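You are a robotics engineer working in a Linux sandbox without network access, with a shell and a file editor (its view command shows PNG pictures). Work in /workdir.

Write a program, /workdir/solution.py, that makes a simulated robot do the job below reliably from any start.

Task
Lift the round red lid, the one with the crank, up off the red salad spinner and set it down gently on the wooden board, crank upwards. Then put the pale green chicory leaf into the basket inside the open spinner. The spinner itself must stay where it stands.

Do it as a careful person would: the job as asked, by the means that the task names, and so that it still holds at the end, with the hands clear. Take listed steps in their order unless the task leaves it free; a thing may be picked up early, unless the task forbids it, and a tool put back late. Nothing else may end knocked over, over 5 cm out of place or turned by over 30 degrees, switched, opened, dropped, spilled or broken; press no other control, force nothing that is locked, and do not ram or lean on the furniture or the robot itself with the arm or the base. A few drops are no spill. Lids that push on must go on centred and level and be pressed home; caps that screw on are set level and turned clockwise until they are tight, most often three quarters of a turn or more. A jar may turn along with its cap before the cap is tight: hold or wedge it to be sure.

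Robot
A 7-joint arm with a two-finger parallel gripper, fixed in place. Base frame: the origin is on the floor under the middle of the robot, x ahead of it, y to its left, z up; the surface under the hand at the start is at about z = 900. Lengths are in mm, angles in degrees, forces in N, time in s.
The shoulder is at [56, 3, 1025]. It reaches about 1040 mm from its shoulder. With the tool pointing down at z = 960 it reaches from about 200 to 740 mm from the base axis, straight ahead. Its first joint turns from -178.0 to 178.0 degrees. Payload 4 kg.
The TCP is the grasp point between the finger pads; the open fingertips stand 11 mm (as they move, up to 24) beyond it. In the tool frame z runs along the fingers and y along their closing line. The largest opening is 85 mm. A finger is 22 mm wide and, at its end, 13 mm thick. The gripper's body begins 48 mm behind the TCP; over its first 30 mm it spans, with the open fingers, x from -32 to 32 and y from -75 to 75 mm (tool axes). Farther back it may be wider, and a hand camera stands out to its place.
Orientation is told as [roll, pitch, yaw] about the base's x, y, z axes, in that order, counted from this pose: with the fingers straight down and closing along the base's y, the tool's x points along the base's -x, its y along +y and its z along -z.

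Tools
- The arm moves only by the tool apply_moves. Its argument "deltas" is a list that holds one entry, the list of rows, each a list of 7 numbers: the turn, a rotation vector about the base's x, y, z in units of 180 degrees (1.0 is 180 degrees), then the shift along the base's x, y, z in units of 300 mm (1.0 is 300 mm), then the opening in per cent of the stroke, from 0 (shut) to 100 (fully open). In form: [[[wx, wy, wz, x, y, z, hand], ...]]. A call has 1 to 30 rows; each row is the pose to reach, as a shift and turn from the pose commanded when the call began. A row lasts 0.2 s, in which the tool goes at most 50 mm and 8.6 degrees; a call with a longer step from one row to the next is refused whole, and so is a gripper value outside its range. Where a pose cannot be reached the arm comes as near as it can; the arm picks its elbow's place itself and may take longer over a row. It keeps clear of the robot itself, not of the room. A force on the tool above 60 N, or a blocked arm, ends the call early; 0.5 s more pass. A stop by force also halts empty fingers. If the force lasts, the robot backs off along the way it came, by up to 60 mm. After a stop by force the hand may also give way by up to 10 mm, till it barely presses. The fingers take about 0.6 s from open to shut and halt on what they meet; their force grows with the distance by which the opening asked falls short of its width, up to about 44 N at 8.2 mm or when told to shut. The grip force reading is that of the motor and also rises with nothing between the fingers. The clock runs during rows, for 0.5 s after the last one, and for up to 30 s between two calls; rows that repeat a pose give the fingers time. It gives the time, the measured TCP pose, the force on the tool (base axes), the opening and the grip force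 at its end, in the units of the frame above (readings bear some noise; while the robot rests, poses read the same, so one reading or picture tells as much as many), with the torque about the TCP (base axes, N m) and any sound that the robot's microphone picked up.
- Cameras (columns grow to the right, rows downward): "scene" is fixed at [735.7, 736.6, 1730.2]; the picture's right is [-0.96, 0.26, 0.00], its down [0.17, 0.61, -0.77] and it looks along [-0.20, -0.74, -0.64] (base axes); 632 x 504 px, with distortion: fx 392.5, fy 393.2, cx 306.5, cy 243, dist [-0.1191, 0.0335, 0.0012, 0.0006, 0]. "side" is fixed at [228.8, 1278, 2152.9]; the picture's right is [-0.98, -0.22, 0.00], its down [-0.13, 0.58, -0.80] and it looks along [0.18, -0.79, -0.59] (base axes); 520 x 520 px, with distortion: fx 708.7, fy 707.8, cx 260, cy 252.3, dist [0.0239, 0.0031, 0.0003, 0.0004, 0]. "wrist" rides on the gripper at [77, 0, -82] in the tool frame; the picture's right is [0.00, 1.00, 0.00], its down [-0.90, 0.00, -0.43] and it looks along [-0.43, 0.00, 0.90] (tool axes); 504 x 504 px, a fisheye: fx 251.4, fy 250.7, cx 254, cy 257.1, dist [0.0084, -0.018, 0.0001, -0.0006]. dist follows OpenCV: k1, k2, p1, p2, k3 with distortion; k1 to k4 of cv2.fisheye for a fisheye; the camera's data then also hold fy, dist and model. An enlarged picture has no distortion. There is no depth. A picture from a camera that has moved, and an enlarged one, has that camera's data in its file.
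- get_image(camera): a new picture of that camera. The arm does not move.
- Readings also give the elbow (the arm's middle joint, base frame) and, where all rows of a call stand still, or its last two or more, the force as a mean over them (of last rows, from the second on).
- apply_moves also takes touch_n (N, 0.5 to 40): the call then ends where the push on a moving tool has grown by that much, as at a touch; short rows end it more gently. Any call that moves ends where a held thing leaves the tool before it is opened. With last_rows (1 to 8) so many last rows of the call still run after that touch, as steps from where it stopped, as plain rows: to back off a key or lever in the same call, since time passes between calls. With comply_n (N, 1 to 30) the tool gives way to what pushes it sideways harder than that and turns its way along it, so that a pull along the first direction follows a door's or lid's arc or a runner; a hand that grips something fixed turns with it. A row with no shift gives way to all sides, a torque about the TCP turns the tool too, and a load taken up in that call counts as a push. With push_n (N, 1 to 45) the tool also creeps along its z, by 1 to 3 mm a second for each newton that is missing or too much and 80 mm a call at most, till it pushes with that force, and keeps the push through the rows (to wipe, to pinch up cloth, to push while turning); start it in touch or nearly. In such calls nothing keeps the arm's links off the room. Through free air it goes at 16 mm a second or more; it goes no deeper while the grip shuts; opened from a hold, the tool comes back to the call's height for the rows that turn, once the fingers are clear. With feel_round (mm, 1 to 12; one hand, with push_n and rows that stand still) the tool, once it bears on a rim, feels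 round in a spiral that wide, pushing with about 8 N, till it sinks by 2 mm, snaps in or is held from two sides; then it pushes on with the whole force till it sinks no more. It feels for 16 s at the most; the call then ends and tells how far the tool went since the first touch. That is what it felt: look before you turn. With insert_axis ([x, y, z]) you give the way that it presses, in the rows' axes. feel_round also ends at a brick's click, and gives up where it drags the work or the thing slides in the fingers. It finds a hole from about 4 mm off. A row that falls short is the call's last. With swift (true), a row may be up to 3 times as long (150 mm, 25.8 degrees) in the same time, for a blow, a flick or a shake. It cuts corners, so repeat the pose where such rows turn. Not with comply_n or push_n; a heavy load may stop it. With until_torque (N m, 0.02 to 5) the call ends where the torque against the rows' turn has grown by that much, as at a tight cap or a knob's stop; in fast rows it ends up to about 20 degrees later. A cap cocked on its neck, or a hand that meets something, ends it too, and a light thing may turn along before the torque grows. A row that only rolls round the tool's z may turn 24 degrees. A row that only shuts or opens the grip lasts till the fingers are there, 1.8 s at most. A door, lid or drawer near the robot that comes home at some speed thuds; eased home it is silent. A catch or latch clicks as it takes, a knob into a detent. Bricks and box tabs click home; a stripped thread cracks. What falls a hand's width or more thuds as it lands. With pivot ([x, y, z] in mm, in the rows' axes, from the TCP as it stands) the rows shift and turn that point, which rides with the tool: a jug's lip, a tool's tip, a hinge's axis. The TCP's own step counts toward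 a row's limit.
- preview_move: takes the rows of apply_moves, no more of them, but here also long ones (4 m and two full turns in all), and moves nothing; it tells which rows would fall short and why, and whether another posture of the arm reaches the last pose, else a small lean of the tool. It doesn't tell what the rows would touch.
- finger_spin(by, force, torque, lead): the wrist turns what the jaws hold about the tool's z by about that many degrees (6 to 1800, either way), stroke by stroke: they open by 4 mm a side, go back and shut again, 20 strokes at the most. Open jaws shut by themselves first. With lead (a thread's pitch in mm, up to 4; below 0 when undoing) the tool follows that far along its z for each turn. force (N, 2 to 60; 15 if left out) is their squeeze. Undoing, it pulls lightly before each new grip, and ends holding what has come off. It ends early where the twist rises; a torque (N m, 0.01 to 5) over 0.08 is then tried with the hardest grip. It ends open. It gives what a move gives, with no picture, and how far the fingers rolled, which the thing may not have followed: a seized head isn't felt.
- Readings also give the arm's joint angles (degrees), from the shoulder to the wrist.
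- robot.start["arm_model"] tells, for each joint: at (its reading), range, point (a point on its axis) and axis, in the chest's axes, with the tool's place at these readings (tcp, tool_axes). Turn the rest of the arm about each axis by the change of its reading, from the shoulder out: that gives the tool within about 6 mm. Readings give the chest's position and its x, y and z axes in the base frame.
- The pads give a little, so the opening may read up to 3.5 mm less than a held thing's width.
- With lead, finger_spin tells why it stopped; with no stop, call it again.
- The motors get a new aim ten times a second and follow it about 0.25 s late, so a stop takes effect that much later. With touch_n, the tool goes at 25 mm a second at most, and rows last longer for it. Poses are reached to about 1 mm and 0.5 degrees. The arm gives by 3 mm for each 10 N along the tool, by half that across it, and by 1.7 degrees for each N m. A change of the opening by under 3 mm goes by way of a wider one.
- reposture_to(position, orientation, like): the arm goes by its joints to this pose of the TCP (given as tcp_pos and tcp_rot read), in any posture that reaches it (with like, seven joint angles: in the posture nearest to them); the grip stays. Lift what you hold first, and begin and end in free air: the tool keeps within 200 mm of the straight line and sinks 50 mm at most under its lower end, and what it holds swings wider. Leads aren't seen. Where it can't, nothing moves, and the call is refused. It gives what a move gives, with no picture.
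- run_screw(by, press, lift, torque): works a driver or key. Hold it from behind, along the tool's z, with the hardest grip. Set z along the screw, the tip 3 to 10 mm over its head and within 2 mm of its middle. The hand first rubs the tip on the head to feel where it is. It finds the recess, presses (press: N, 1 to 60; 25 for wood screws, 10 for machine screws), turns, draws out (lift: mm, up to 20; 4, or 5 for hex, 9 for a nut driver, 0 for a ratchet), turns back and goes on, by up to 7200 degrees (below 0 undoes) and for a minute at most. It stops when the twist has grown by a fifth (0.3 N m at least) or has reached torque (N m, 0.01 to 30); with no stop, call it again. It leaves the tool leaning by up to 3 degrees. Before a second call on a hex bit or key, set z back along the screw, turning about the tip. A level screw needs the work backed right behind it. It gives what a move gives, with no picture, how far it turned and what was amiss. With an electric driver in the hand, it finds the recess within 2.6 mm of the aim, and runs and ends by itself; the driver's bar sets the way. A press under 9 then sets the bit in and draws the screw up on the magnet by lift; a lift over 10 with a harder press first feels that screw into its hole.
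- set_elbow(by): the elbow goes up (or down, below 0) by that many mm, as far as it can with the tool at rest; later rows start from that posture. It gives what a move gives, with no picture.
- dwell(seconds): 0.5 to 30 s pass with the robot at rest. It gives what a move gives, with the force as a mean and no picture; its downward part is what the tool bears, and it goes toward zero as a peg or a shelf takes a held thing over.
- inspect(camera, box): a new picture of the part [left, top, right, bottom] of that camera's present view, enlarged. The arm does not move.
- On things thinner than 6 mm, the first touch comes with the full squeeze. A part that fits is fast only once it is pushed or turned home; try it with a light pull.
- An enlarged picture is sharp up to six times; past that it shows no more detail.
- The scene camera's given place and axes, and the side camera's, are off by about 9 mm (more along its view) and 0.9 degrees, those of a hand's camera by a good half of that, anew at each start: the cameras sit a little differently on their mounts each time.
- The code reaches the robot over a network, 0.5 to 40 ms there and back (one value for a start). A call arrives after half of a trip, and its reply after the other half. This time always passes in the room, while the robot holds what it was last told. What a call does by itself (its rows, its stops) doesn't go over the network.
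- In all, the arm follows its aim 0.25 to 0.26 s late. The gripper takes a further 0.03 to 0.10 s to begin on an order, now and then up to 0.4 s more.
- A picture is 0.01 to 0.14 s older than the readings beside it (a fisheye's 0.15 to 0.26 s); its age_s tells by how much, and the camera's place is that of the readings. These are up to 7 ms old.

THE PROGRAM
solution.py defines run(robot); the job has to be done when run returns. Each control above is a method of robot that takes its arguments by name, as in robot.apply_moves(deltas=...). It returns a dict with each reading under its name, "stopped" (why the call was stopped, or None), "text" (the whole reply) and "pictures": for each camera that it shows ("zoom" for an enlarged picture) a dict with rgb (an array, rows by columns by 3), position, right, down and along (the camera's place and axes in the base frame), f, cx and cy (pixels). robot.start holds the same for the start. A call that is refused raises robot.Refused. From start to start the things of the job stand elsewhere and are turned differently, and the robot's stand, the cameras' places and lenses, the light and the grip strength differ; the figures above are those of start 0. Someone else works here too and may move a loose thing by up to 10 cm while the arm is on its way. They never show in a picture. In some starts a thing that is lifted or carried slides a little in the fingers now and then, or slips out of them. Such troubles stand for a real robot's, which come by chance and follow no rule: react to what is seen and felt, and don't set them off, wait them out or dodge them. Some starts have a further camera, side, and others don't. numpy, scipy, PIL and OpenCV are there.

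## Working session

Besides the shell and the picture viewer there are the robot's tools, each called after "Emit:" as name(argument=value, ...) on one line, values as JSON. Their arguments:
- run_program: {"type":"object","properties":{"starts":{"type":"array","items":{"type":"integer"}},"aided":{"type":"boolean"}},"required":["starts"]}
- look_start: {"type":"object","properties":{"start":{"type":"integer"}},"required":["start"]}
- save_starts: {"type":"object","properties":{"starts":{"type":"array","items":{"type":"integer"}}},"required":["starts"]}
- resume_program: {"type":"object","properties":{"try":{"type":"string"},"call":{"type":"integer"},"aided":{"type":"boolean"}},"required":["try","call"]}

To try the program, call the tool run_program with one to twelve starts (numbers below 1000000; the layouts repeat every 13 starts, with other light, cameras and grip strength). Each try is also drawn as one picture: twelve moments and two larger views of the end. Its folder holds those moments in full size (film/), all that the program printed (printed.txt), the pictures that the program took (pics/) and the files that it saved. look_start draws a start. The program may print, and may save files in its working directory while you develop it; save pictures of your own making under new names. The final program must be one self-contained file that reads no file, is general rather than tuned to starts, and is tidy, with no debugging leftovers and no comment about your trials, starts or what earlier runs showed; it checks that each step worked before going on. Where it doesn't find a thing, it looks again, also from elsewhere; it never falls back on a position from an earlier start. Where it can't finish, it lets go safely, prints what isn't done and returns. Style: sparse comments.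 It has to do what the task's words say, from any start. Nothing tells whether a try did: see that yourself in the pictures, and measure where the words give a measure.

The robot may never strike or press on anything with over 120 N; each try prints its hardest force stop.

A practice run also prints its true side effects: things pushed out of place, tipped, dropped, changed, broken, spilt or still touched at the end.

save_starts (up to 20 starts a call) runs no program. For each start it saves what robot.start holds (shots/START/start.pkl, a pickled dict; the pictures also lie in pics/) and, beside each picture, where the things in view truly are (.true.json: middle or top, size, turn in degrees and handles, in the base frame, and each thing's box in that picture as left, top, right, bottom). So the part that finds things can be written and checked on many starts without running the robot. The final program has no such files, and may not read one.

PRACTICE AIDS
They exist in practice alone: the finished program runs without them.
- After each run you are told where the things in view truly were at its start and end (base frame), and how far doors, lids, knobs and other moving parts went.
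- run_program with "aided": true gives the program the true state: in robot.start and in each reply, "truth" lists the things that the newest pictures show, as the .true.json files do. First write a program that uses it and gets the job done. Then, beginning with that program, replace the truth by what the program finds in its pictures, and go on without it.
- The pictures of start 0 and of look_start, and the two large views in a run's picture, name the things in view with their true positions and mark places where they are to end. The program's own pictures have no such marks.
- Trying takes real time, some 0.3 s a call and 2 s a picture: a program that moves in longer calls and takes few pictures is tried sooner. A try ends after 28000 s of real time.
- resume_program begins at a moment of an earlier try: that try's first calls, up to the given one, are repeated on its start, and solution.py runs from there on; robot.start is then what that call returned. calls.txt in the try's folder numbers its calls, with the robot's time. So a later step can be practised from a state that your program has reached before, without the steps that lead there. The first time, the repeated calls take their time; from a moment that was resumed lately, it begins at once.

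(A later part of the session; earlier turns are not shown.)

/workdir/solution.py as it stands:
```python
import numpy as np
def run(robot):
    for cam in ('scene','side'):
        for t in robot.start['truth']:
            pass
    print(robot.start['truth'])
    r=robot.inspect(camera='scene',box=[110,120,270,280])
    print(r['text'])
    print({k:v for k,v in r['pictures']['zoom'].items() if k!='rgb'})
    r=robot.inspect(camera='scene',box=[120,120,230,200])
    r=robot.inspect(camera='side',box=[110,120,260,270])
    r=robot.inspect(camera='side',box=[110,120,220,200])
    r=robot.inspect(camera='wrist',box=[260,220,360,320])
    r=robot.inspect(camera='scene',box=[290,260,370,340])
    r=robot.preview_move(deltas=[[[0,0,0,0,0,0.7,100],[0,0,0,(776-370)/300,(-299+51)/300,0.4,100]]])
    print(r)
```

Emit:
run_program(starts=[0], aided=true)

```text
start 0: the program ran to its end; ended at 0 s after 7 calls; force stops 0; side effects: none; picture: runs/002_start0/film.png
truly, at the start (base frame, mm): spinner lid middle [776.0, -299.0, 1183.0], turned -141.0 degrees; board top [668.0, 166.0, 922.0], turned -135.0 degrees; chicory leaf middle [466.0, 28.0, 907.0], turned -135.0 degrees; flat slicer frame middle [378.0, -204.0, 917.0], turned -94.0 degrees; spiral slicer frame middle [534.0, -200.0, 980.0], turned -90.0 degrees; slicer crank middle [529.0, -269.0, 1004.0], turned to 0.0 degrees (shut 0.0, open 360.0); slicer carriage middle [529.0, -271.0, 951.0], slid to 0.0 (shut 0.0, open 95.0); left stacking bar middle [249.0, -354.0, 988.0], turned to -0.0 degrees (shut 0.0, open 175.0); black tamper middle [198.0, -346.0, 1055.0], turned -135.0 degrees; narrow plating ring middle [167.0, -290.0, 929.0], turned -135.0 degrees; shallow pull-out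 bin middle [480.0, -76.0, 748.0], slid to 0.0 (shut 0.0, open 220.0); wooden board middle [668.0, 166.0, 911.0], turned -135.0 degrees; steel pudding mould middle [116.0, -331.0, 935.0], turned -135.0 degrees; piping nozzle middle [116.0, -331.0, 929.0], turned -135.0 degrees; deep pull-out bin middle [569.0, 12.0, 736.0], slid to 0.0 (shut 0.0, open 220.0)
truly, at the end (base frame, mm): spinner lid middle [776.0, -299.0, 1183.0], turned -141.0 degrees; board top [668.0, 166.0, 922.0], turned -135.0 degrees; chicory leaf middle [466.0, 28.0, 907.0], turned -135.0 degrees; flat slicer frame middle [378.0, -204.0, 917.0], turned -94.0 degrees; spiral slicer frame middle [534.0, -200.0, 980.0], turned -90.0 degrees; slicer crank middle [529.0, -269.0, 1004.0], turned to 0.0 degrees (shut 0.0, open 360.0); slicer carriage middle [529.0, -271.0, 951.0], slid to 0.0 (shut 0.0, open 95.0); left stacking bar middle [249.0, -354.0, 988.0], turned to -0.0 degrees (shut 0.0, open 175.0); black tamper middle [198.0, -346.0, 1055.0], turned -135.0 degrees; narrow plating ring middle [167.0, -290.0, 929.0], turned -135.0 degrees; shallow pull-out bin middle [480.0, -76.0, 748.0], slid to 0.0 (shut 0.0, open 220.0); wooden board middle [668.0, 166.0, 911.0], turned -135.0 degrees; steel pudding mould middle [116.0, -331.0, 935.0], turned -135.0 degrees; piping nozzle middle [116.0, -331.0, 929.0], turned -135.0 degrees; deep pull-out bin middle [569.0, 12.0, 736.0], slid to 0.0 (shut 0.0, open 220.0)
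truly, parts that move: slicer crank turns from 0 (shut) to 360 (open) degrees: 0 at the start, 0 to 0 on the way, 0 at the end; slicer carriage slides from 0 (shut) to 95 (open) mm: 0 at the start, 0 to 0 on the way, 0 at the end; left stacking bar turns from 0 (shut) to 175 (open) degrees: -0 at the start, -0 to -0 on the way, -0 at the end; shallow pull-out bin slides from 0 (shut) to 220 (open) mm: 0 at the start, 0 to 0 on the way, 0 at the end; deep pull-out bin slides from 0 (shut) to 220 (open) mm: 0 at the start, 0 to 0 on the way, 0 at the end
ees; no clear posture reaches the last pose from here)', 'truth': [{'name': 'spinner lid', 'centre': [776.0, -299.0, 1183.0], 'size': [326.0, 326.0, 86.0], 'yaw': -141.0, 'tilt': 0, 'foot_top_z': [1140.0, 1226.0]}, {'name': 'board', 'top': [668.0, 166.0, 922.0], 'size': [331.0, 225.0], 'yaw': -135.0}, {'name': 'chicory leaf', 'centre': [466.0, 28.0, 907.0], 'size': [120.0, 40.0, 13.0], 'yaw': -135.0, 'tilt': 1, 'foot_top_z': [899.0, 914.0]}, {'name': 'flat slicer frame', 'centre': [378.0, -204.0, 917.0], 'size': [337.0, 128.0, 34.0], 'yaw': -94.0, 'tilt': 0, 'foot_top_z': [900.0, 934.0]}, {'name': 'spiral slicer frame', 'centre': [534.0, -200.0, 980.0], 'size': [275.0, 125.0, 161.0], 'yaw': -90.0, 'tilt': 0, 'foot_top_z': [900.0, 1061.0]}, {'name': 'slicer crank', 'centre': [529.0, -269.0, 1004.0], 'handles': [[529.0, -312.0, 968.0]], 'moves': 'turns', 'axis': [-0.01, -1.0, 0.0], 'pivot': [529.0, -262.0, 1018.0], 'now': 0.0, 'shut_open': [0.0, 360.0]}, {'name': 'slicer carriage', 'centre': [529.0, -271.0, 951.0], 'handles': [[529.0, -267.0, 970.0]], 'moves': 'slides', 'axis': [0.01, 1.0, 0.0], 'now': 0.0, 'shut_open': [0.0, 95.0]}, {'name': 'left stacking bar', 'centre': [249.0, -354.0, 988.0], 'handles': [[250.0, -354.0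, 988.0]], 'moves': 'turns', 'axis': [0.53, -0.85, 0.0], 'pivot': [220.0, -373.0, 987.0], 'now': -0.0, 'shut_open': [0.0, 175.0]}, {'name': 'black tamper', 'centre': [198.0, -346.0, 1055.0], 'size': [60.0, 58.0, 303.0], 'yaw': -135.0, 'tilt': 0, 'foot_top_z': [904.0, 1207.0]}, {'name': 'narrow plating ring', 'centre': [167.0, -290.0, 929.0], 'size': [42.0, 42.0, 50.0], 'yaw': -135.0, 'tilt': 0, 'foot_top_z': [904.0, 954.0]}, {'name': 'shallow pull-out bin', 'centre': [480.0, -76.0, 748.0], 'handles': [[387.0, 16.0, 772.0]], 'moves': 'slides', 'axis': [-0.71, 0.71, 0.0], 'now': 0.0, 'shut_open': [0.0, 220.0]}, {'name': 'wooden board', 'centre': [668.0, 166.0, 911.0], 'size': [360.0, 250.0, 22.0], 'yaw': -135.0, 'tilt': 0, 'foot_top_z': [900.0, 922.0]}, {'name': 'steel pudding mould', 'centre': [116.0, -331.0, 935.0], 'size': [79.0, 79.0, 62.0], 'yaw': -135.0, 'tilt': 0, 'foot_top_z': [904.0, 966.0]}, {'name': 'piping nozzle', 'centre': [116.0, -331.0, 929.0], 'size': [24.0, 24.0, 42.0], 'yaw': -135.0, 'tilt': 0, 'foot_top_z': [908.0, 950.0]}, {'name': 'deep pull-out bin', 'centre': [569.0, 12.0, 736.0], 'handles': [[476.0, 105.0, 772.0]], 'moves': 'slides', 'axis': [-0.71, 0.71, 0.0], 'now': 0.0, 'shut_open': [0.0, 220.0]}], 'pictures': {}}
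```

```bash
cd /workdir; ls -R runs | head -50; cat runs/002_start0/calls.txt; cut -c1-600 runs/002_start0/printed.txt; cat runs/002_start0/pics/*zoom*.json
python3 -c "
from PIL import Image
import glob
fs=sorted(glob.glob('runs/002_start0/pics/*zoom*.png'))
ims=[Image.open(f) for f in fs]
print([i.size for i in ims])
W=Image.new('RGB',(640*3,640*2))
for i,m in enumerate(ims): W.paste(m,((i%3)*640,(i//3)*640))
W.save('pics/m.png')
"
```

```text
runs:
002_start0

runs/002_start0:
calls.txt
film
film.png
pics
printed.txt
solution.py

runs/002_start0/film:
00_0s.png
01_0s.png
02_0s.png
03_0s.png
04_0s.png
05_0s.png
06_0s.png
07_0s.png
08_0s.png
09_0s.png
10_0s.png
11_0s.png

runs/002_start0/pics:
000_scene.json
000_scene.png
000_side.json
000_side.png
000_wrist.json
000_wrist.png
001_zoom.json
001_zoom.png
002_zoom.json
002_zoom.png
003_zoom.json
003_zoom.png
004_zoom.json
004_zoom.png
005_zoom.json
005_zoom.png
006_zoom.json
006_zoom.png
1 0.1 s inspect
2 0.1 s inspect
3 0.1 s inspect
4 0.1 s inspect
5 0.2 s inspect
6 0.2 s inspect
7 0.2 s preview_move
[{'name': 'spinner lid', 'centre': [776.0, -299.0, 1183.0], 'size': [326.0, 326.0, 86.0], 'yaw': -141.0, 'tilt': 0, 'foot_top_z': [1140.0, 1226.0]}, {'name': 'board', 'top': [668.0, 166.0, 922.0], 'size': [331.0, 225.0], 'yaw': -135.0}, {'name': 'chicory leaf', 'centre': [466.0, 28.0, 907.0], 'size': [120.0, 40.0, 13.0], 'yaw': -135.0, 'tilt': 1, 'foot_top_z': [899.0, 914.0]}, {'name': 'flat slicer frame', 'centre': [378.0, -204.0, 917.0], 'size': [337.0, 128.0, 34.0], 'yaw': -94.0, 'tilt': 0, 'foot_top_z': [900.0, 934.0]}, {'name': 'spiral slicer frame', 'centre': [534.0, -200.0, 980.0], 'siz
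3.03 times; it has an f, cx and cy of its own
{'position': array([ 735.7,  736.6, 1730.2]), 'right': array([-0.9644,  0.2645,  0.    ]), 'down': array([ 0.168 ,  0.6124, -0.7725]), 'along': array([-0.2043, -0.745 , -0.635 ]), 'f': 1190.6, 'cx': 682.6, 'cy': 389.2, 'age_s': 0.096}
{'stopped': None, 'text': 'would fall short: row 1, 2 (row 1: joint 6 at its end (1 is at the shoulder); short by 61.0 mm and 0.0 degrees; no clear posture reaches the last pose from here)', 'would fall short': 'row 1, 2 (row 1: joint 6 at its end (1 is at the shoulder); short by 61.0 mm and 0.0 degrees; no clear posture reaches the last pose from here)', 'truth': [{'name': 'spinner lid', 'centre': [776.0, -299.0, 1183.0], 'size': [326.0, 326.0, 86.0], 'yaw': -141.0, 'tilt': 0, 'foot_top_z': [1140.0, 1226.0]}, {'name': 'board', 'top': [668.0, 166.0, 922.0], 'size': [331.0, 225.0], 'yaw': -135.
{"position": [735.7, 736.6, 1730.2], "right": [-0.9644, 0.2645, 0.0], "down": [0.168, 0.6124, -0.7725], "along": [-0.2043, -0.745, -0.635], "f": 1190.6, "cx": 682.6, "cy": 389.2, "age_s": 0.096}{"position": [735.7, 736.6, 1730.2], "right": [-0.9644, 0.2645, 0.0], "down": [0.168, 0.6124, -0.7725], "along": [-0.2043, -0.745, -0.635], "f": 2116.4, "cx": 1046.9, "cy": 713.7, "age_s": 0.106}{"position": [228.8, 1278.0, 2152.9], "right": [-0.9758, -0.2185, 0.0], "down": [-0.1297, 0.5795, -0.8046], "along": [0.1758, -0.7852, -0.5938], "f": 2455.0, "cx": 519.5, "cy": 458.5, "age_s": 0.077}{"position": [228.8, 1278.0, 2152.9], "right": [-0.9758, -0.2185, 0.0], "down": [-0.1297, 0.5795, -0.8046], "along": [0.1758, -0.7852, -0.5938], "f": 3354.1, "cx": 709.2, "cy": 697.0, "age_s": 0.107}{"position": [292.6, -50.3, 1211.2], "right": [-0.0006, 1.0, -0.0012], "down": [0.9026, 0.001, 0.4303], "along": [0.4303, -0.0008, -0.9026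], "f": 1159.6, "cx": -28.0, "cy": 185.7, "age_s": 0.212}{"position": [735.7, 736.6, 1730.2], "right": [-0.9644, 0.2645, 0.0], "down": [0.168, 0.6124, -0.7725], "along": [-0.2043, -0.745, -0.635], "f": 2451.6, "cx": 167.6, "cy": -106.2, "age_s": 0.13}[(632, 504), (632, 504), (520, 520), (520, 520), (504, 504), (632, 504)]
```

View /workdir/pics/m.png

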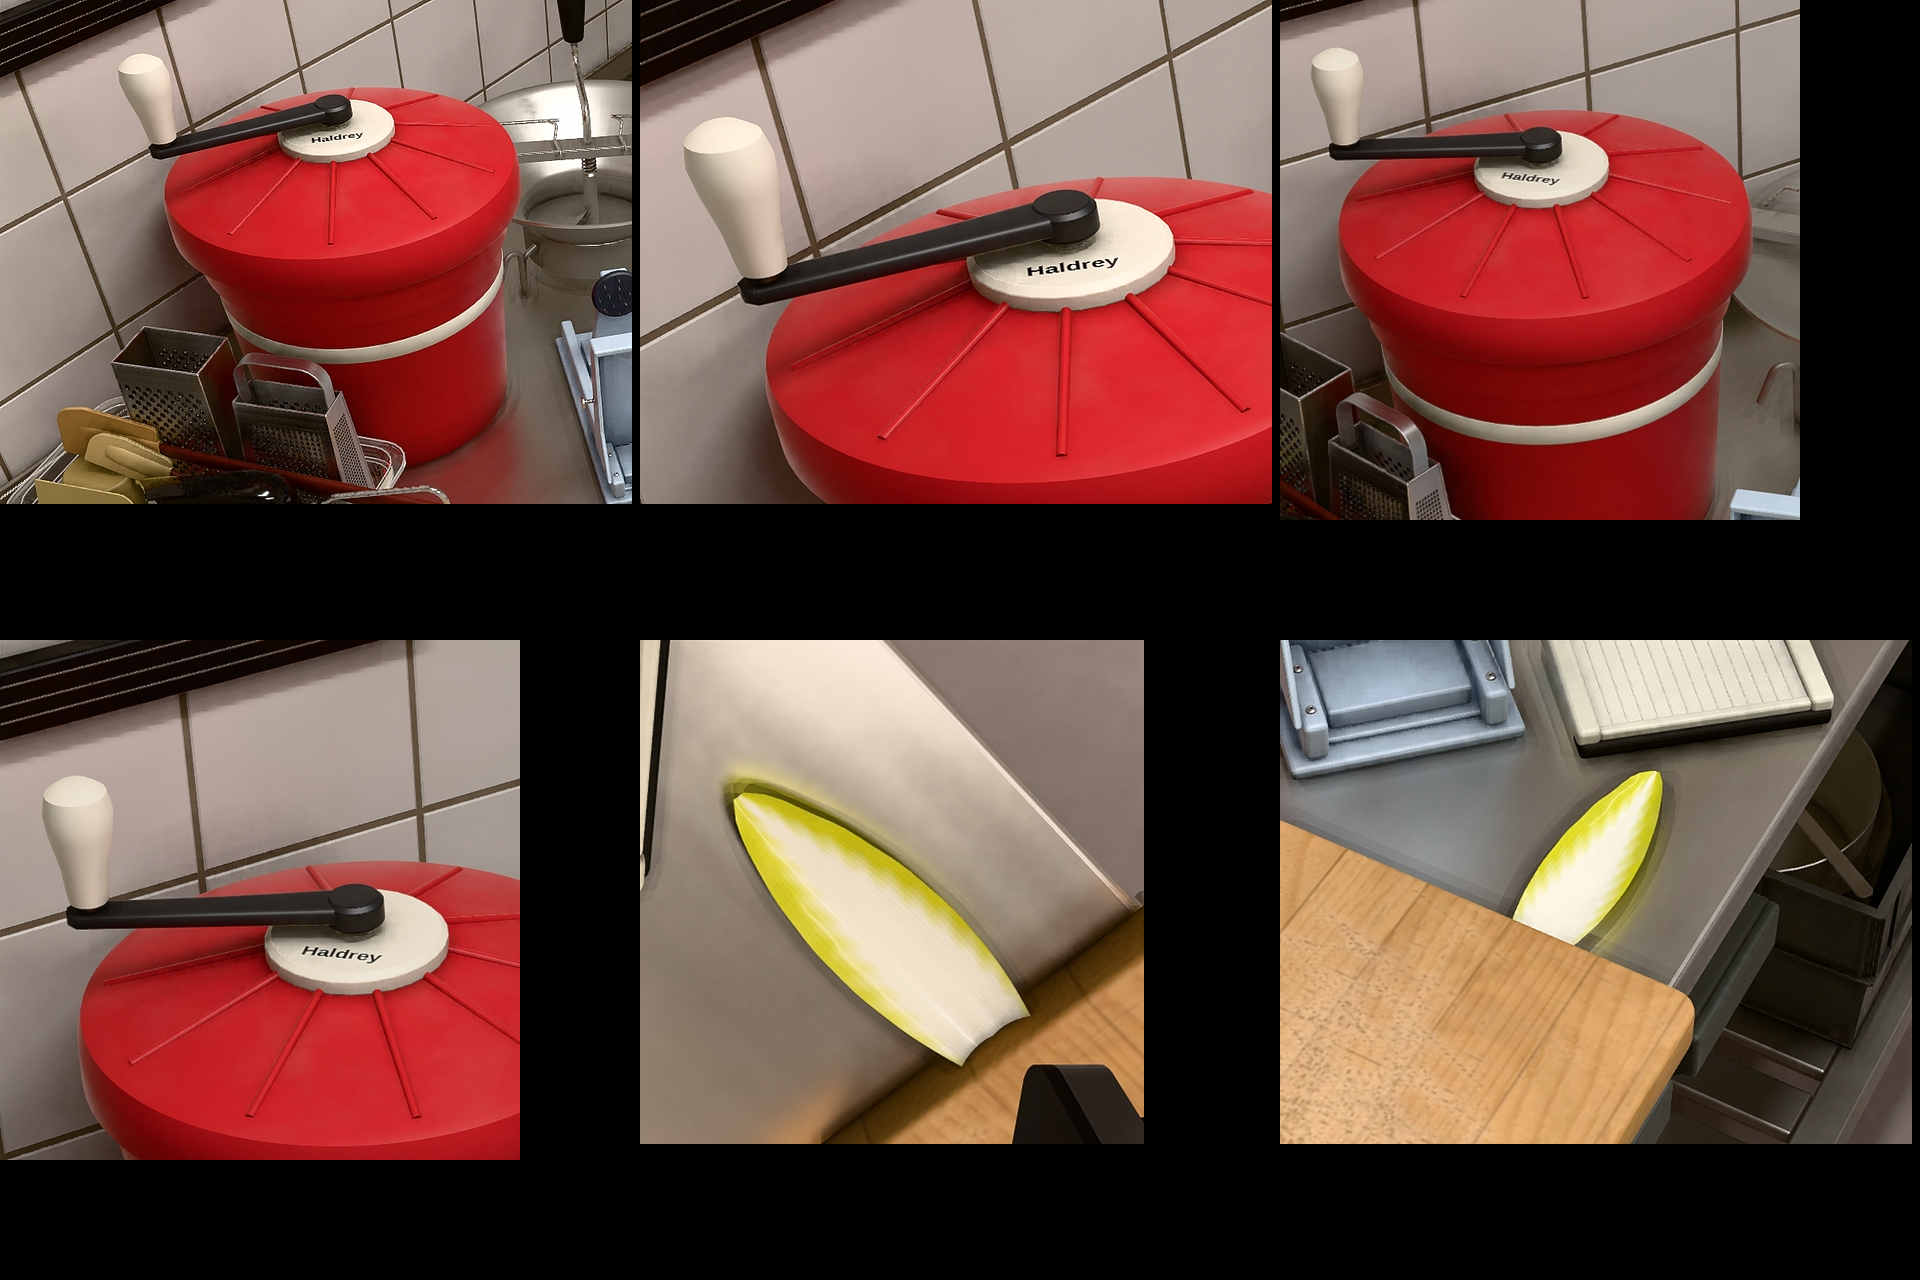

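```bash
mkdir -p /workdir/dev; cd /workdir/dev; cat > base.py <<'E'
import numpy as np, cv2
from scipy.spatial.transform import Rotation as Rot
from scipy.optimize import least_squares
R0=np.diag([-1.,1.,-1.]); UP=np.array([0,0,1.])
def rot_of(rpy): return Rot.from_euler('xyz',rpy,degrees=True).as_matrix()@R0
def rpy_of(R): return Rot.from_matrix(R@R0).as_euler('xyz',degrees=True)
def aim(heading,tilt):
    """camera on the far/upper side"""
    return Rot.from_euler('ZY',[heading,-tilt],degrees=True).as_matrix()@np.diag([1.,-1.,-1.])
def hv(a): return np.array([np.cos(np.radians(a)),np.sin(np.radians(a)),0])
class Kin:
    def __init__(s,st):
        m=st['arm_model']; C=np.array(st['chest axes'],float).T; c=np.array(st['chest position'])
        s.q0=np.array(m['at']); s.lim=np.array(m['range'],float)
        s.pt=np.array(m['point'])@C.T+c; s.ax=np.array(m['axis'])@C.T
        s.ax/=np.linalg.norm(s.ax,axis=1)[:,None]
        s.p=np.array(st['tcp_pos']); s.R=rot_of(st['tcp_rot'])
    def fk(s,q):
        Rs=Rot.from_rotvec(s.ax*np.radians(np.asarray(q)-s.q0)[:,None]).as_matrix()
        R=np.eye(3);t=np.zeros(3);P=[];A=[]
        for i in range(7):
            P.append(R@s.pt[i]+t);A.append(R@s.ax[i])
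            t=t+R@(s.pt[i]-Rs[i]@s.pt[i]);R=R@Rs[i]
        return R@s.p+t,R@s.R,np.array(P),np.array(A)
    def ik(s,p,R,q,n=60):
        q=np.array(q,float)
        for _ in range(n):
            pp,RR,P,A=s.fk(q)
            e=np.r_[p-pp,300*Rot.from_matrix(R@RR.T).as_rotvec()]
            if np.linalg.norm(e)<.3:break
            J=np.vstack([np.cross(A,pp-P).T,300*A.T])
            d=np.degrees(J.T@np.linalg.solve(J@J.T+100*np.eye(6),e))
            d*=min(1,15/abs(d).max())
            q=np.clip(q+d,s.lim[:,0]+3,s.lim[:,1]-3)
        return q,np.linalg.norm(e)
def rays(pic,uv):
    uv=np.asarray(uv,float).reshape(-1,1,2)
    K=np.array([[pic['f'],0,pic['cx']],[0,pic.get('fy',pic['f']),pic['cy']],[0,0,1]])
    if pic.get('model')=='fisheye':
        xy=(uv[:,0]-[pic['cx'],pic['cy']])/[K[0,0],K[1,1]]
        td=np.hypot(*xy.T)+1e-12;t=td.copy();k=pic['dist']
        for _ in range(8): t=td/(1+k[0]*t**2+k[1]*t**4+k[2]*t**6+k[3]*t**8)
        d=np.c_[xy*(np.sin(t)/td)[:,None],np.cos(t)]
    else:
        xy=cv2.undistortPoints(uv,K,np.asarray(pic.get('dist',np.zeros(5)),float))[:,0]
        d=np.c_[xy,np.ones(len(xy))]; d/=np.linalg.norm(d,axis=1)[:,None]
    return d@np.array([pic['right'],pic['down'],pic['along']])
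def project(pic,P):
    c=(np.asarray(P,float).reshape(-1,3)-pic['position'])@np.array([pic['right'],pic['down'],pic['along']]).T
    if pic.get('model')=='fisheye':
        r=np.hypot(c[:,0],c[:,1])+1e-9;t=np.arctan2(r,c[:,2]);k=pic['dist']
        xy=c[:,:2]*(t*(1+k[0]*t**2+k[1]*t**4+k[2]*t**6+k[3]*t**8)/r)[:,None]
    else:
        x,y=(c[:,:2]/np.maximum(c[:,2:],1)).T;k1,k2,p1,p2,k3=pic.get('dist',np.zeros(5));r2=x*x+y*y
        g=1+k1*r2+k2*r2**2+k3*r2**3
        xy=np.c_[x*g+2*p1*x*y+p2*(r2+2*x*x),y*g+p1*(r2+2*y*y)+2*p2*x*y]
    return xy*[pic['f'],pic.get('fy',pic['f'])]+[pic['cx'],pic['cy']]
def on_plane(pic,uv,z):
    d=rays(pic,uv);o=np.asarray(pic['position'])
    return o+d*((z-o[2])/d[:,2])[:,None]
def load(path):
    import json
    from PIL import Image
    p={k:(np.array(v) if isinstance(v,list) else v) for k,v in json.load(open(path+'.json')).items()}
    p['rgb']=np.array(Image.open(path+'.png').convert('RGB'));return p
class Arm:
    def __init__(s,robot):
        s.robot=robot;s.kin=Kin(robot.start);s.grip=100;s.take(robot.start)
    def take(s,r,tag=''):
        s.r=r;s.p=np.array(r['tcp_pos']);s.R=rot_of(r['tcp_rot'])
        print(tag,r['time_s'],r['tcp_pos'],r['tcp_rot'],'F',r['contact_force'],r['moment'],'gap',r['finger_gap'],r['finger_force'],r['joint angles'],r['stopped'],[ (k,r[k]) for k in r if k not in ('stopped','text','time_s','tcp_pos','tcp_rot','contact_force','moment','finger_gap','finger_force','joint angles','elbow','chest position','chest axes','pictures','truth','arm_model')],list(r.get('pictures',{})))
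        return r
    def go(s,way,grip=None,step=30,turn=6,hold=0,tag='',**kw):
        if grip is not None:s.grip=grip
        rows=[];p,R=s.p,s.R
        for p1,R1 in way:
            p1=np.array(p1,float);w=Rot.from_matrix(R1@R.T).as_rotvec()
            n=int(max(1,np.ceil(np.linalg.norm(p1-p)/step),np.ceil(np.degrees(np.linalg.norm(w))/turn)))
            rows+=[(p+(p1-p)*i/n,Rot.from_rotvec(w*i/n).as_matrix()@R) for i in range(1,n+1)]
            p,R=p1,R1
        rows+=[rows[-1]]*hold
        p,R=s.p,s.R
        for i in range(0,len(rows),30):
            ch=rows[i:i+30]
            d=[[*map(float,Rot.from_matrix(b@R.T).as_rotvec()/np.pi),*map(float,(a-p)/300),s.grip] for a,b in ch]
            r=s.take(s.robot.apply_moves(deltas=[d],**kw),tag)
            if r['stopped']:break
            p,R=ch[-1]
        return r
    def hand(s,g,n=4):
        s.grip=g
        return s.take(s.robot.apply_moves(deltas=[[[0,0,0,0,0,0,g]]*n]),'hand')
    def posture(s,p,R):
        b=np.degrees(np.arctan2(p[1],p[0]-60))
        q,e=s.kin.ik(np.array(p,float),R,[b,10,0,90,0,50,0])
        print('like',q.round(),e)
        return s.take(s.robot.reposture_to(position=[float(x) for x in p],orientation=[float(x) for x in rpy_of(R)],like=[float(x) for x in q]),'posture')
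def thing(r,n):
    return next((t for t in r['truth'] if t['name']==n),None)
E
cat > k.py <<'E'
from base import *
import pickle
st=pickle.load(open('../shots/0/start.pkl','rb'));k=Kin(st)
print(aim(0,60).round(2), rpy_of(aim(0,60)))
for q in ([0,0,0,0,0,0,0],[0,10,0,90,0,50,0],[20,10,0,90,0,50,0]):
    p,R,P,A=k.fk(q);print(p.round(),R.round(2).tolist(),P.round().tolist())
for hub in ([776,-299,1243],[776,-299,1310],[668,166,1310],[668,166,1025],[597,166,1025]):
  for h in (-22,0,17,45):
    for t in (60,70,78):
        q,e=k.ik(np.array(hub)-10*aim(h,t)[:,2],aim(h,t),[0,20,0,70,0,20,0],200)
        print(hub,h,t,q.round(),round(e,1))
E
python3 k.py
```

```text
[[ 0.5   0.    0.87]
 [ 0.   -1.    0.  ]
 [ 0.87  0.   -0.5 ]] [  0.  60. 180.]
[6.00e+01 2.00e+00 2.07e+03] [[-1.0, -0.0, 0.0], [0.0, -1.0, -0.0], [0.0, -0.0, 1.0]] [[60.0, 0.0, 897.0], [60.0, -5.0, 1025.0], [60.0, -12.0, 1235.0], [60.0, -5.0, 1446.0], [60.0, 1.0, 1654.0], [60.0, 1.0, 1760.0], [60.0, 2.0, 1928.0]]
[ 597.    2. 1117.] [[0.87, 0.0, 0.5], [0.0, -1.0, -0.0], [0.5, 0.0, -0.87]] [[60.0, 0.0, 897.0], [60.0, -5.0, 1025.0], [96.0, -12.0, 1232.0], [133.0, -5.0, 1439.0], [338.0, 1.0, 1403.0], [443.0, 1.0, 1385.0], [526.0, 2.0, 1240.0]]
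[ 564.  186. 1117.] [[0.81, 0.34, 0.47], [0.3, -0.94, 0.17], [0.5, 0.0, -0.87]] [[60.0, 0.0, 897.0], [62.0, -5.0, 1025.0], [98.0, 2.0, 1232.0], [130.0, 20.0, 1439.0], [321.0, 96.0, 1403.0], [419.0, 132.0, 1385.0], [498.0, 161.0, 1240.0]]
[776, -299, 1243] -22 60 [-21.  26.   4.  64.  -6.  30.   5.] 0.0
[776, -299, 1243] -22 70 [-24.  23.  -1.  77.  -7.   9.   7.] 0.0
[776, -299, 1243] -22 78 [-27.  24.  -6.  86.  -4.  -7.   6.] 0.0
[776, -299, 1243] 0 60 [-46.  33. -26.  55. -20.  42.  40.] 0.2
[776, -299, 1243] 0 70 [-59.  35. -45.  68. -23.  24.  51.] 0.0
[776, -299, 1243] 0 78 [-69.  43. -64.  76. -13.   9.  52.] 0.0
[776, -299, 1243] 17 60 [-50.  46. -36.  35. -20.  63.  53.] 0.0
[776, -299, 1243] 17 70 [-61.  46. -51.  50. -22.  47.  62.] 0.0
[776, -299, 1243] 17 78 [-68.  52. -67.  59. -18.  36.  67.] 0.0
[776, -299, 1243] 45 60 [-28.  77. -41.   5. -18. 114.  51.] 409.7
[776, -299, 1243] 45 70 [-30.  75. -55.   5. -13. 114.  58.] 369.4
[776, -299, 1243] 45 78 [-32.  74. -68.   5.  -8. 114.  65.] 339.1
[776, -299, 1310] -22 60 [-21.  27.   5.  50.  -6.  43.   4.] 0.0
[776, -299, 1310] -22 70 [-22.  22.   3.  67.  -7.  21.   6.] 0.3
[776, -299, 1310] -22 78 [-25.  21.  -3.  76.  -6.   4.   7.] 0.0
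[776, -299, 1310] 0 60 [-42.  35. -20.  39. -19.  55.  34.] 0.2
[776, -299, 1310] 0 70 [-52.  32. -34.  57. -25.  35.  45.] 0.0
[776, -299, 1310] 0 78 [-64.  35. -54.  67. -24.  20.  53.] 0.2
[776, -299, 1310] 17 60 [-40.  54. -15.   5. -32.  87.  42.] 64.9
[776, -299, 1310] 17 70 [-54.  45. -43.  35. -24.  59.  55.] 0.1
[776, -299, 1310] 17 78 [-63.  47. -58.  48. -24.  46.  63.] 0.1
[776, -299, 1310] 45 60 [-24.  76. -39.   5. -20. 114.  42.] 482.4
[776, -299, 1310] 45 70 [-26.  73. -52.   5. -15. 114.  50.] 440.5
[776, -299, 1310] 45 78 [-27.  72. -63.   5. -11. 114.  57.] 409.4
[668, 166, 1310] -22 60 [ 59.  19.  35.  65.  37.  62. -59.] 0.1
[668, 166, 1310] -22 70 [ 75.  20.  52.  77.  48.  50. -72.] 0.0
[668, 166, 1310] -22 78 [ 89.  28.  75.  85.  47.  37. -79.] 0.0
[668, 166, 1310] 0 60 [ 40.   8.  16.  78.  30.  42. -37.] 0.0
[668, 166, 1310] 0 70 [ 55.   5.  30.  90.  53.  29. -61.] 0.0
[668, 166, 1310] 0 78 [101.  15.  90. 100.  59.   9. -76.] 0.0
[668, 166, 1310] 17 60 [  3.   6. -12.  80.  -2.  35.   4.] 0.0
[668, 166, 1310] 17 70 [ -1.   3. -15.  92.  -9.  15.  10.] 0.1
[668, 166, 1310] 17 78 [-36.   4. -52. 100.  -7.  -1.  11.] 0.1
[668, 166, 1310] 45 60 [-34.  19. -45.  68. -29.  52.  50.] 0.0
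[668, 166, 1310] 45 70 [-50.  22. -64.  80. -37.  38.  62.] 0.2
[668, 166, 1310] 45 78 [-59.  32. -83.  88. -32.  22.  66.] 0.0
[668, 166, 1025] -22 60 [ 79.  46.  70. 103.  13.  15. -68.] 0.0
[668, 166, 1025] -22 70 [ 85.  60.  81. 109.  -7.   5. -58.] 0.0
[668, 166, 1025] -22 78 [ 87.  70.  85. 112. -25.  -0. -48.] 0.0
[668, 166, 1025] 0 60 [ 66.  30.  56. 117.   2. -12. -30.] 0.0
[668, 166, 1025] 0 70 [ 64.  33.  50. 124. -15. -31. -17.] 0.1
[668, 166, 1025] 0 78 [ 58.  36.  40. 127. -23. -48. -12.] 0.2
[668, 166, 1025] 17 60 [  5.  21. -12. 118.  -2. -18.   6.] 0.0
[668, 166, 1025] 17 70 [  2.  26. -14. 125.  -1. -40.   7.] 0.0
[668, 166, 1025] 17 78 [  2.  32. -14. 130.   1. -58.   7.] 0.0
[668, 166, 1025] 45 60 [-45.  46. -67. 106.  -5.   5.  55.] 0.2
[668, 166, 1025] 45 70 [-50.  57. -74. 112.  11.  -7.  49.] 0.1
[668, 166, 1025] 45 78 [-51.  65. -75. 115.  26. -16.  42.] 0.0
[597, 166, 1025] -22 60 [ 92.  44.  78. 114.  17.  14. -73.] 0.0
[597, 166, 1025] -22 70 [ 96.  59.  86. 119.  -6.   5. -59.] 0.0
[597, 166, 1025] -22 78 [ 97.  70.  88. 121. -25.  -0. -49.] 0.3
[597, 166, 1025] 0 60 [ 84.  28.  71. 128.   1. -14. -31.] 0.0
[597, 166, 1025] 0 70 [ 76.  29.  55. 134. -22. -35. -13.] 0.2
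[597, 166, 1025] 0 78 [ 66.  33.  40. 138. -29. -54. -11.] 0.1
[597, 166, 1025] 17 60 [  8.  14. -10. 129.  -6. -23.   7.] 0.0
[597, 166, 1025] 17 70 [  5.  20. -15. 137.  -5. -47.   7.] 0.0
[597, 166, 1025] 17 78 [  5.  28. -16. 142.  -3. -68.   8.] 0.0
[597, 166, 1025] 45 60 [-54.  42. -75. 119.  -7.  -1.  56.] 0.0
[597, 166, 1025] 45 70 [-56.  53. -77. 125.  11. -14.  47.] 0.0
[597, 166, 1025] 45 78 [-56.  60. -74. 128.  25. -25.  42.] 0.0
```

```bash
cd /workdir/dev; cat > e1.py <<'E'
def run(robot):
    a=Arm(robot)
    lid=np.array(thing(robot.start,'spinner lid')['centre'])
    a.go([(a.p+[0,0,90],a.R)],tag='up')
    a.posture([480,-60,1330],aim(-10,40))
    robot.get_image(camera='wrist')
    hub=np.array([lid[0],lid[1],1243])
    R=aim(-15,55)
    a.go([(hub-140*hv(-15)+[0,0,110],R)],tag='look')
    robot.get_image(camera='wrist')
    R=aim(0,72)
    a.go([(hub-90*hv(0)+[0,0,50],R)],tag='pre')
    robot.get_image(camera='wrist')
    robot.inspect(camera='wrist',box=[150,150,350,350])
    robot.get_image(camera='scene')
    a.go([(hub-10*hv(0)+[0,0,35],R)],grip=65,tag='pre')
    robot.get_image(camera='wrist')
    robot.inspect(camera='wrist',box=[150,250,350,450])
E
cat base.py e1.py > ../solution.py
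```

```text
(no output)
```

Emit:
run_program(starts=[0], aided=true)

```text
start 0: the program ran to its end; ended at 15 s after 12 calls; force stops 0; side effects: none; picture: runs/003_start0/film.png
truly, at the start (base frame, mm): spinner lid middle [776.0, -299.0, 1183.0], turned -141.0 degrees; board top [668.0, 166.0, 922.0], turned -135.0 degrees; chicory leaf middle [466.0, 28.0, 907.0], turned -135.0 degrees; flat slicer frame middle [378.0, -204.0, 917.0], turned -94.0 degrees; spiral slicer frame middle [534.0, -200.0, 980.0], turned -90.0 degrees; slicer crank middle [529.0, -269.0, 1004.0], turned to 0.0 degrees (shut 0.0, open 360.0); slicer carriage middle [529.0, -271.0, 951.0], slid to 0.0 (shut 0.0, open 95.0); left stacking bar middle [249.0, -354.0, 988.0], turned to -0.0 degrees (shut 0.0, open 175.0); black tamper middle [198.0, -346.0, 1055.0], turned -135.0 degrees; narrow plating ring middle [167.0, -290.0, 929.0], turned -135.0 degrees; shallow pull-out bin middle [480.0, -76.0, 748.0], slid to 0.0 (shut 0.0, open 220.0); wooden board middle [668.0, 166.0, 911.0], turned -135.0 degrees; steel pudding mould middle [116.0, -331.0, 935.0], turned -135.0 degrees; piping nozzle middle [116.0, -331.0, 929.0], turned -135.0 degrees; deep pull-out bin middle [569.0, 12.0, 736.0], slid to 0.0 (shut 0.0, open 220.0)
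truly, at the end (base frame, mm): spinner lid middle [776.0, -299.0, 1183.0], turned -141.0 degrees; board top [668.0, 166.0, 922.0], turned -135.0 degrees; chicory leaf middle [466.0, 28.0, 907.0], turned -135.0 degrees; spinner crank middle [869.0, -269.0, 1263.0], turned to -0.0 degrees (shut 0.0, open 360.0); salad spinner middle [776.0, -298.0, 1031.0], turned -135.0 degrees; tall box grater middle [947.0, -167.0, 999.0], turned 153.0 degrees; handled box grater middle [855.0, -117.0, 1003.0], turned 153.0 degrees; slicer crank middle [529.0, -269.0, 1004.0], turned to 0.0 degrees (shut 0.0, open 360.0); worn spatula middle [901.0, -105.0, 995.0], turned -28.0 degrees; cream spatula middle [934.0, -115.0, 961.0], turned -26.0 degrees; slicer carriage middle [529.0, -271.0, 951.0], slid to 0.0 (shut 0.0, open 95.0); black scoop middle [869.0, -56.0, 980.0], turned -24.0 degrees; mill crank middle [507.0, -541.0, 1066.0], turned to -0.0 degrees (shut 0.0, open 360.0); scoop tub middle [941.0, -125.0, 937.0], turned -29.0 degrees; food mill middle [503.0, -492.0, 993.0], turned 173.0 degrees; spiral slicer frame middle [534.0, -200.0, 980.0], turned -90.0 degrees
truly, parts that move: slicer crank turns from 0 (shut) to 360 (open) degrees: 0 at the start, 0 to 0 on the way, 0 at the end; slicer carriage slides from 0 (shut) to 95 (open) mm: 0 at the start, 0 to 0 on the way, 0 at the end; left stacking bar turns from 0 (shut) to 175 (open) degrees: -0 at the start, -0 to -0 on the way, -0 at the end; shallow pull-out bin slides from 0 (shut) to 220 (open) mm: 0 at the start, 0 to 0 on the way, 0 at the end; deep pull-out bin slides from 0 (shut) to 220 (open) mm: 0 at the start, 0 to 0 on the way, 0 at the end; spinner crank turns from 0 (shut) to 360 (open) degrees: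 -0 at the start, -0 to -0 on the way, -0 at the end; mill crank turns from 0 (shut) to 360 (open) degrees: -0 at the start, -0 to -0 on the way, -0 at the end
 0.0 [370.4, -51.0, 1129.4] [0.0, -0.1, 0.1] F [-0.2, -0.4, -0.4] [-0.02, 0.01, -0.01] gap 85.3 0.1 [-127.2, -35.9, -64.5, 89.9, -33.2, 104.7, -121.7] None [] ['scene', 'wrist', 'side']
up 1.2 [370.8, -50.3, 1221.0] [-0.1, -0.1, 0.0] F [-0.3, -0.5, -0.5] [0.0, 0.01, -0.02] gap 85.3 0.1 [-127.3, -24.3, -73.3, 71.2, -25.5, 113.8, -135.4] None [("joints allow a turn about the tool's z of", [40.0, -340.0])] []
like [-7. -9. -0. 75.  2. 74. -3.] 0.2762685568774669
posture 8.6 [480.1, -59.9, 1330.6] [0.0, 40.0, 169.9] F [0.6, 0.0, 0.4] [-0.02, 0.01, 0.02] gap 85.3 0.1 [-9.3, -8.4, -1.9, 74.6, 1.6, 73.8, -2.7] None [] []
look 11.7 [639.6, -263.5, 1352.8] [0.3, 55.1, 165.3] F [0.5, 0.3, 0.4] [0.02, -0.02, 0.02] gap 85.3 0.0 [-22.2, 12.0, 12.2, 60.9, -20.9, 55.1, 21.6] None [("joints allow a turn about the tool's z of", [200.0, -160.0])] []
pre 13.4 [685.9, -299.3, 1293.7] [-0.9, 72.0, 179.3] F [0.1, -0.9, -0.3] [0.03, -0.02, 0.01] gap 85.3 0.1 [-53.7, 19.8, -16.7, 77.1, -62.8, 38.5, 76.3] None [("joints allow a turn about the tool's z of", [250.0, -180.0])] []
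pre 15.3 [766.8, -299.9, 1278.2] [0.2, 71.7, -180.0] F [0.2, 0.6, 0.4] [0.03, -0.01, 0.0] gap 55.1 0.0 [-43.6, 28.6, -13.5, 65.9, -55.6, 33.7, 68.3] None [("joints allow a turn about the tool's z of", [250.0, -180.0])] []
```

```bash
cd /workdir; cat > dev/mont.py <<'E'
import sys,glob
from PIL import Image,ImageDraw
fs=[f for a in sys.argv[2:] for f in sorted(glob.glob(a))]
n=int(sys.argv[1]);ims=[Image.open(f).convert('RGB') for f in fs]
w=max(i.size[0] for i in ims);h=max(i.size[1] for i in ims)
W=Image.new('RGB',(w*n,h*((len(ims)+n-1)//n)))
for i,m in enumerate(ims):
    ImageDraw.Draw(m).text((3,3),fs[i].replace('runs/','').replace('pics/',''),fill=(0,255,255));W.paste(m,((i%n)*w,(i//n)*h))
W.save('/workdir/pics/m.png')
E
ls runs/003_start0/pics/*.png; python3 dev/mont.py 3 'runs/003_start0/pics/00[1-9]_[wz]*.png' 'runs/003_start0/pics/01*_[wz]*.png'
```

```text
runs/003_start0/pics/000_scene.png
runs/003_start0/pics/000_side.png
runs/003_start0/pics/000_wrist.png
runs/003_start0/pics/004_wrist.png
runs/003_start0/pics/006_wrist.png
runs/003_start0/pics/008_wrist.png
runs/003_start0/pics/009_zoom.png
runs/003_start0/pics/010_scene.png
runs/003_start0/pics/012_wrist.png
runs/003_start0/pics/013_zoom.png
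```

View /workdir/pics/m.png

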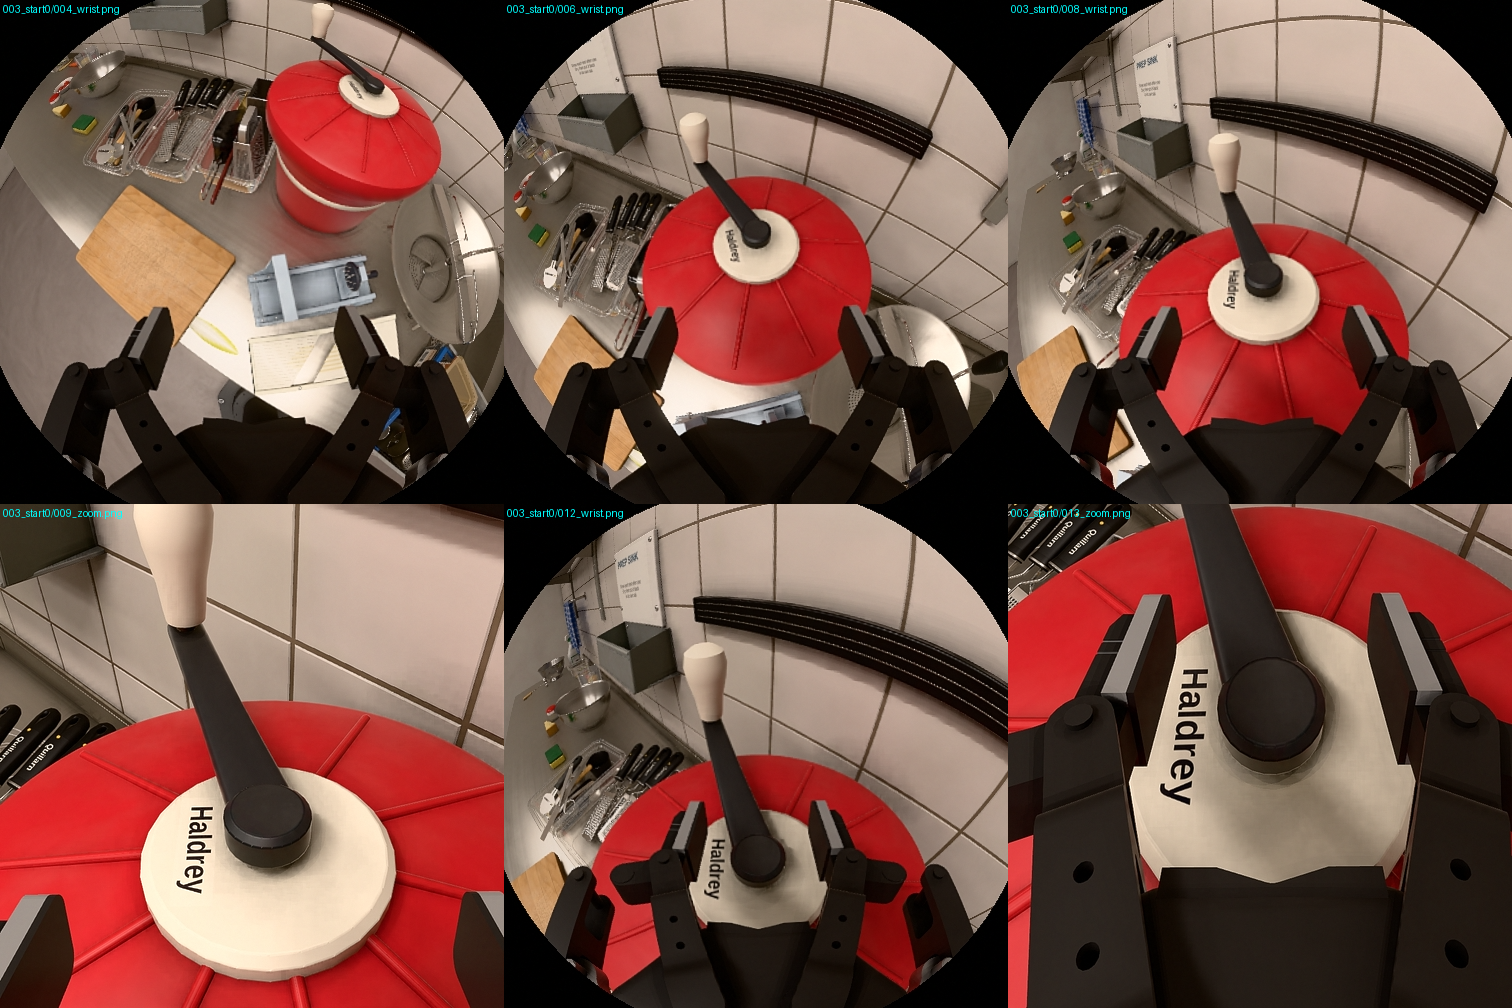

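View /workdir/runs/003_start0/film.png

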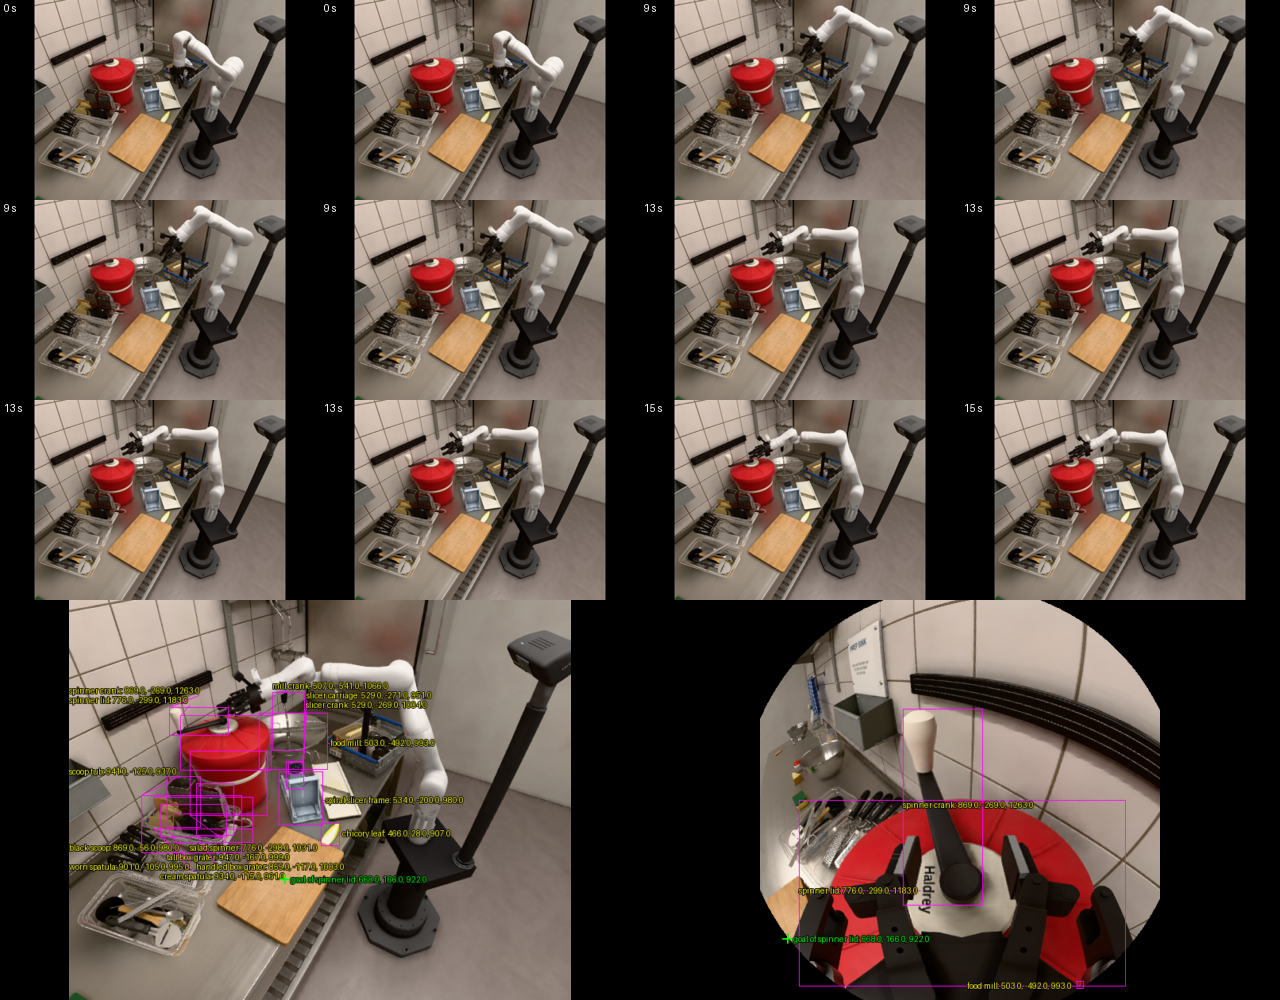

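```bash
cd /workdir/dev; cat > m.py <<'E'
from base import *
d='../runs/003_start0/pics/'
A=load(d+'009_zoom');B=load(d+'013_zoom');C=load(d+'006_wrist');D=load(d+'012_wrist');E=load(d+'008_wrist')
def tri(obs):
    M=np.zeros((3,3));b=np.zeros(3)
    for p,uv in obs:
        r=rays(p,uv)[0];Q=np.eye(3)-np.outer(r,r);M+=Q;b+=Q@p['position']
    return np.linalg.solve(M,b)
print('hub top',tri([(A,(267,308)),(B,(264,200))]))
for z in (1246,1250):
  print(on_plane(A,[(225,308),(311,308),(267,279),(267,338)],z).round(1))
  print(on_plane(B,[(212,200),(317,200),(264,153),(264,250)],z).round(1))
print('disc',on_plane(A,[(140,365),(396,365),(268,263),(268,470)],1224).round(1))
print('knob top',tri([(C,(189,117)),(D,(202,147)),(E,(216,137))]))
print('knob foot',tri([(C,(196,161)),(D,(208,217)),(E,(221,191))]))
E
python3 m.py
cat > e2.py <<'E'
def run(robot):
    a=Arm(robot)
    lid=np.array(thing(robot.start,'spinner lid')['centre'])
    board=np.array(thing(robot.start,'board')['top'])
    a.go([(a.p+[0,0,90],a.R)],tag='up')
    a.posture([480,-60,1330],aim(-10,40))
    hub=np.array([lid[0],lid[1],1243])
    h=10
    R=aim(h,72)
    a.go([(hub-90*hv(h)+[0,0,50],R),(hub-6*hv(h)+[0,0,20],R)],grip=62,tag='pre')
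    a.go([(hub-6*hv(h)+[0,0,-15],R)],step=2,touch_n=3,tag='touch')
    a.go([(a.p+[0,0,3],R)],tag='back')
    robot.get_image(camera='wrist')
    a.hand(0)
    robot.get_image(camera='wrist')
    robot.inspect(camera='scene',box=[110,100,300,260])
    p=a.p.copy()
    a.go([(p+[0,0,10],R)],step=3,hold=3,tag='lift')
    a.go([(p+[0,0,30],R)],step=4,hold=3,tag='lift')
    robot.inspect(camera='scene',box=[110,100,300,260])
    a.go([(p+[0,0,70],R)],step=8,hold=3,tag='lift')
    robot.get_image(camera='wrist')
    robot.inspect(camera='scene',box=[110,100,300,260])
    R=aim(15,72)
    over=board+[-8,8,0]-6*hv(15);over[2]=a.p[2]
    a.go([(over,R)],step=20,hold=3,tag='carry')
    robot.get_image(camera='wrist')
    robot.get_image(camera='scene')
    robot.inspect(camera='scene',box=[110,100,300,260])
    over[2]=1055
    a.go([(over,R)],step=15,hold=3,tag='down')
    robot.get_image(camera='scene')
    over[2]=1005
    a.go([(over,R)],step=2,touch_n=3,tag='touch')
    a.take(robot.dwell(seconds=0.6))
    robot.get_image(camera='wrist')
    robot.inspect(camera='scene',box=[170,250,380,430])
E
cat base.py e2.py > ../solution.py
```

```text
hub top [ 776.0698913  -299.82823117 1235.86589914]
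[[ 766.7 -285.1 1246. ]
 [ 766.6 -315.6 1246. ]
 [ 781.4 -300.1 1246. ]
 [ 752.9 -300.  1246. ]]
[[ 771.6 -284.6 1246. ]
 [ 771.5 -314.8 1246. ]
 [ 786.4 -299.6 1246. ]
 [ 758.  -299.5 1246. ]]
[[ 763.  -285.5 1250. ]
 [ 762.9 -315.2 1250. ]
 [ 777.3 -300.1 1250. ]
 [ 749.6 -300.  1250. ]]
[[ 769.8 -285.  1250. ]
 [ 769.7 -314.4 1250. ]
 [ 784.2 -299.6 1250. ]
 [ 756.6 -299.5 1250. ]]
disc [[ 758.3 -252.9 1224. ]
 [ 758.2 -347.8 1224. ]
 [ 814.1 -300.6 1224. ]
 [ 717.1 -300.2 1224. ]]
knob top [ 924.34662001 -253.94758173 1307.57914384]
knob foot [ 923.05968382 -253.00754954 1233.10274372]
```

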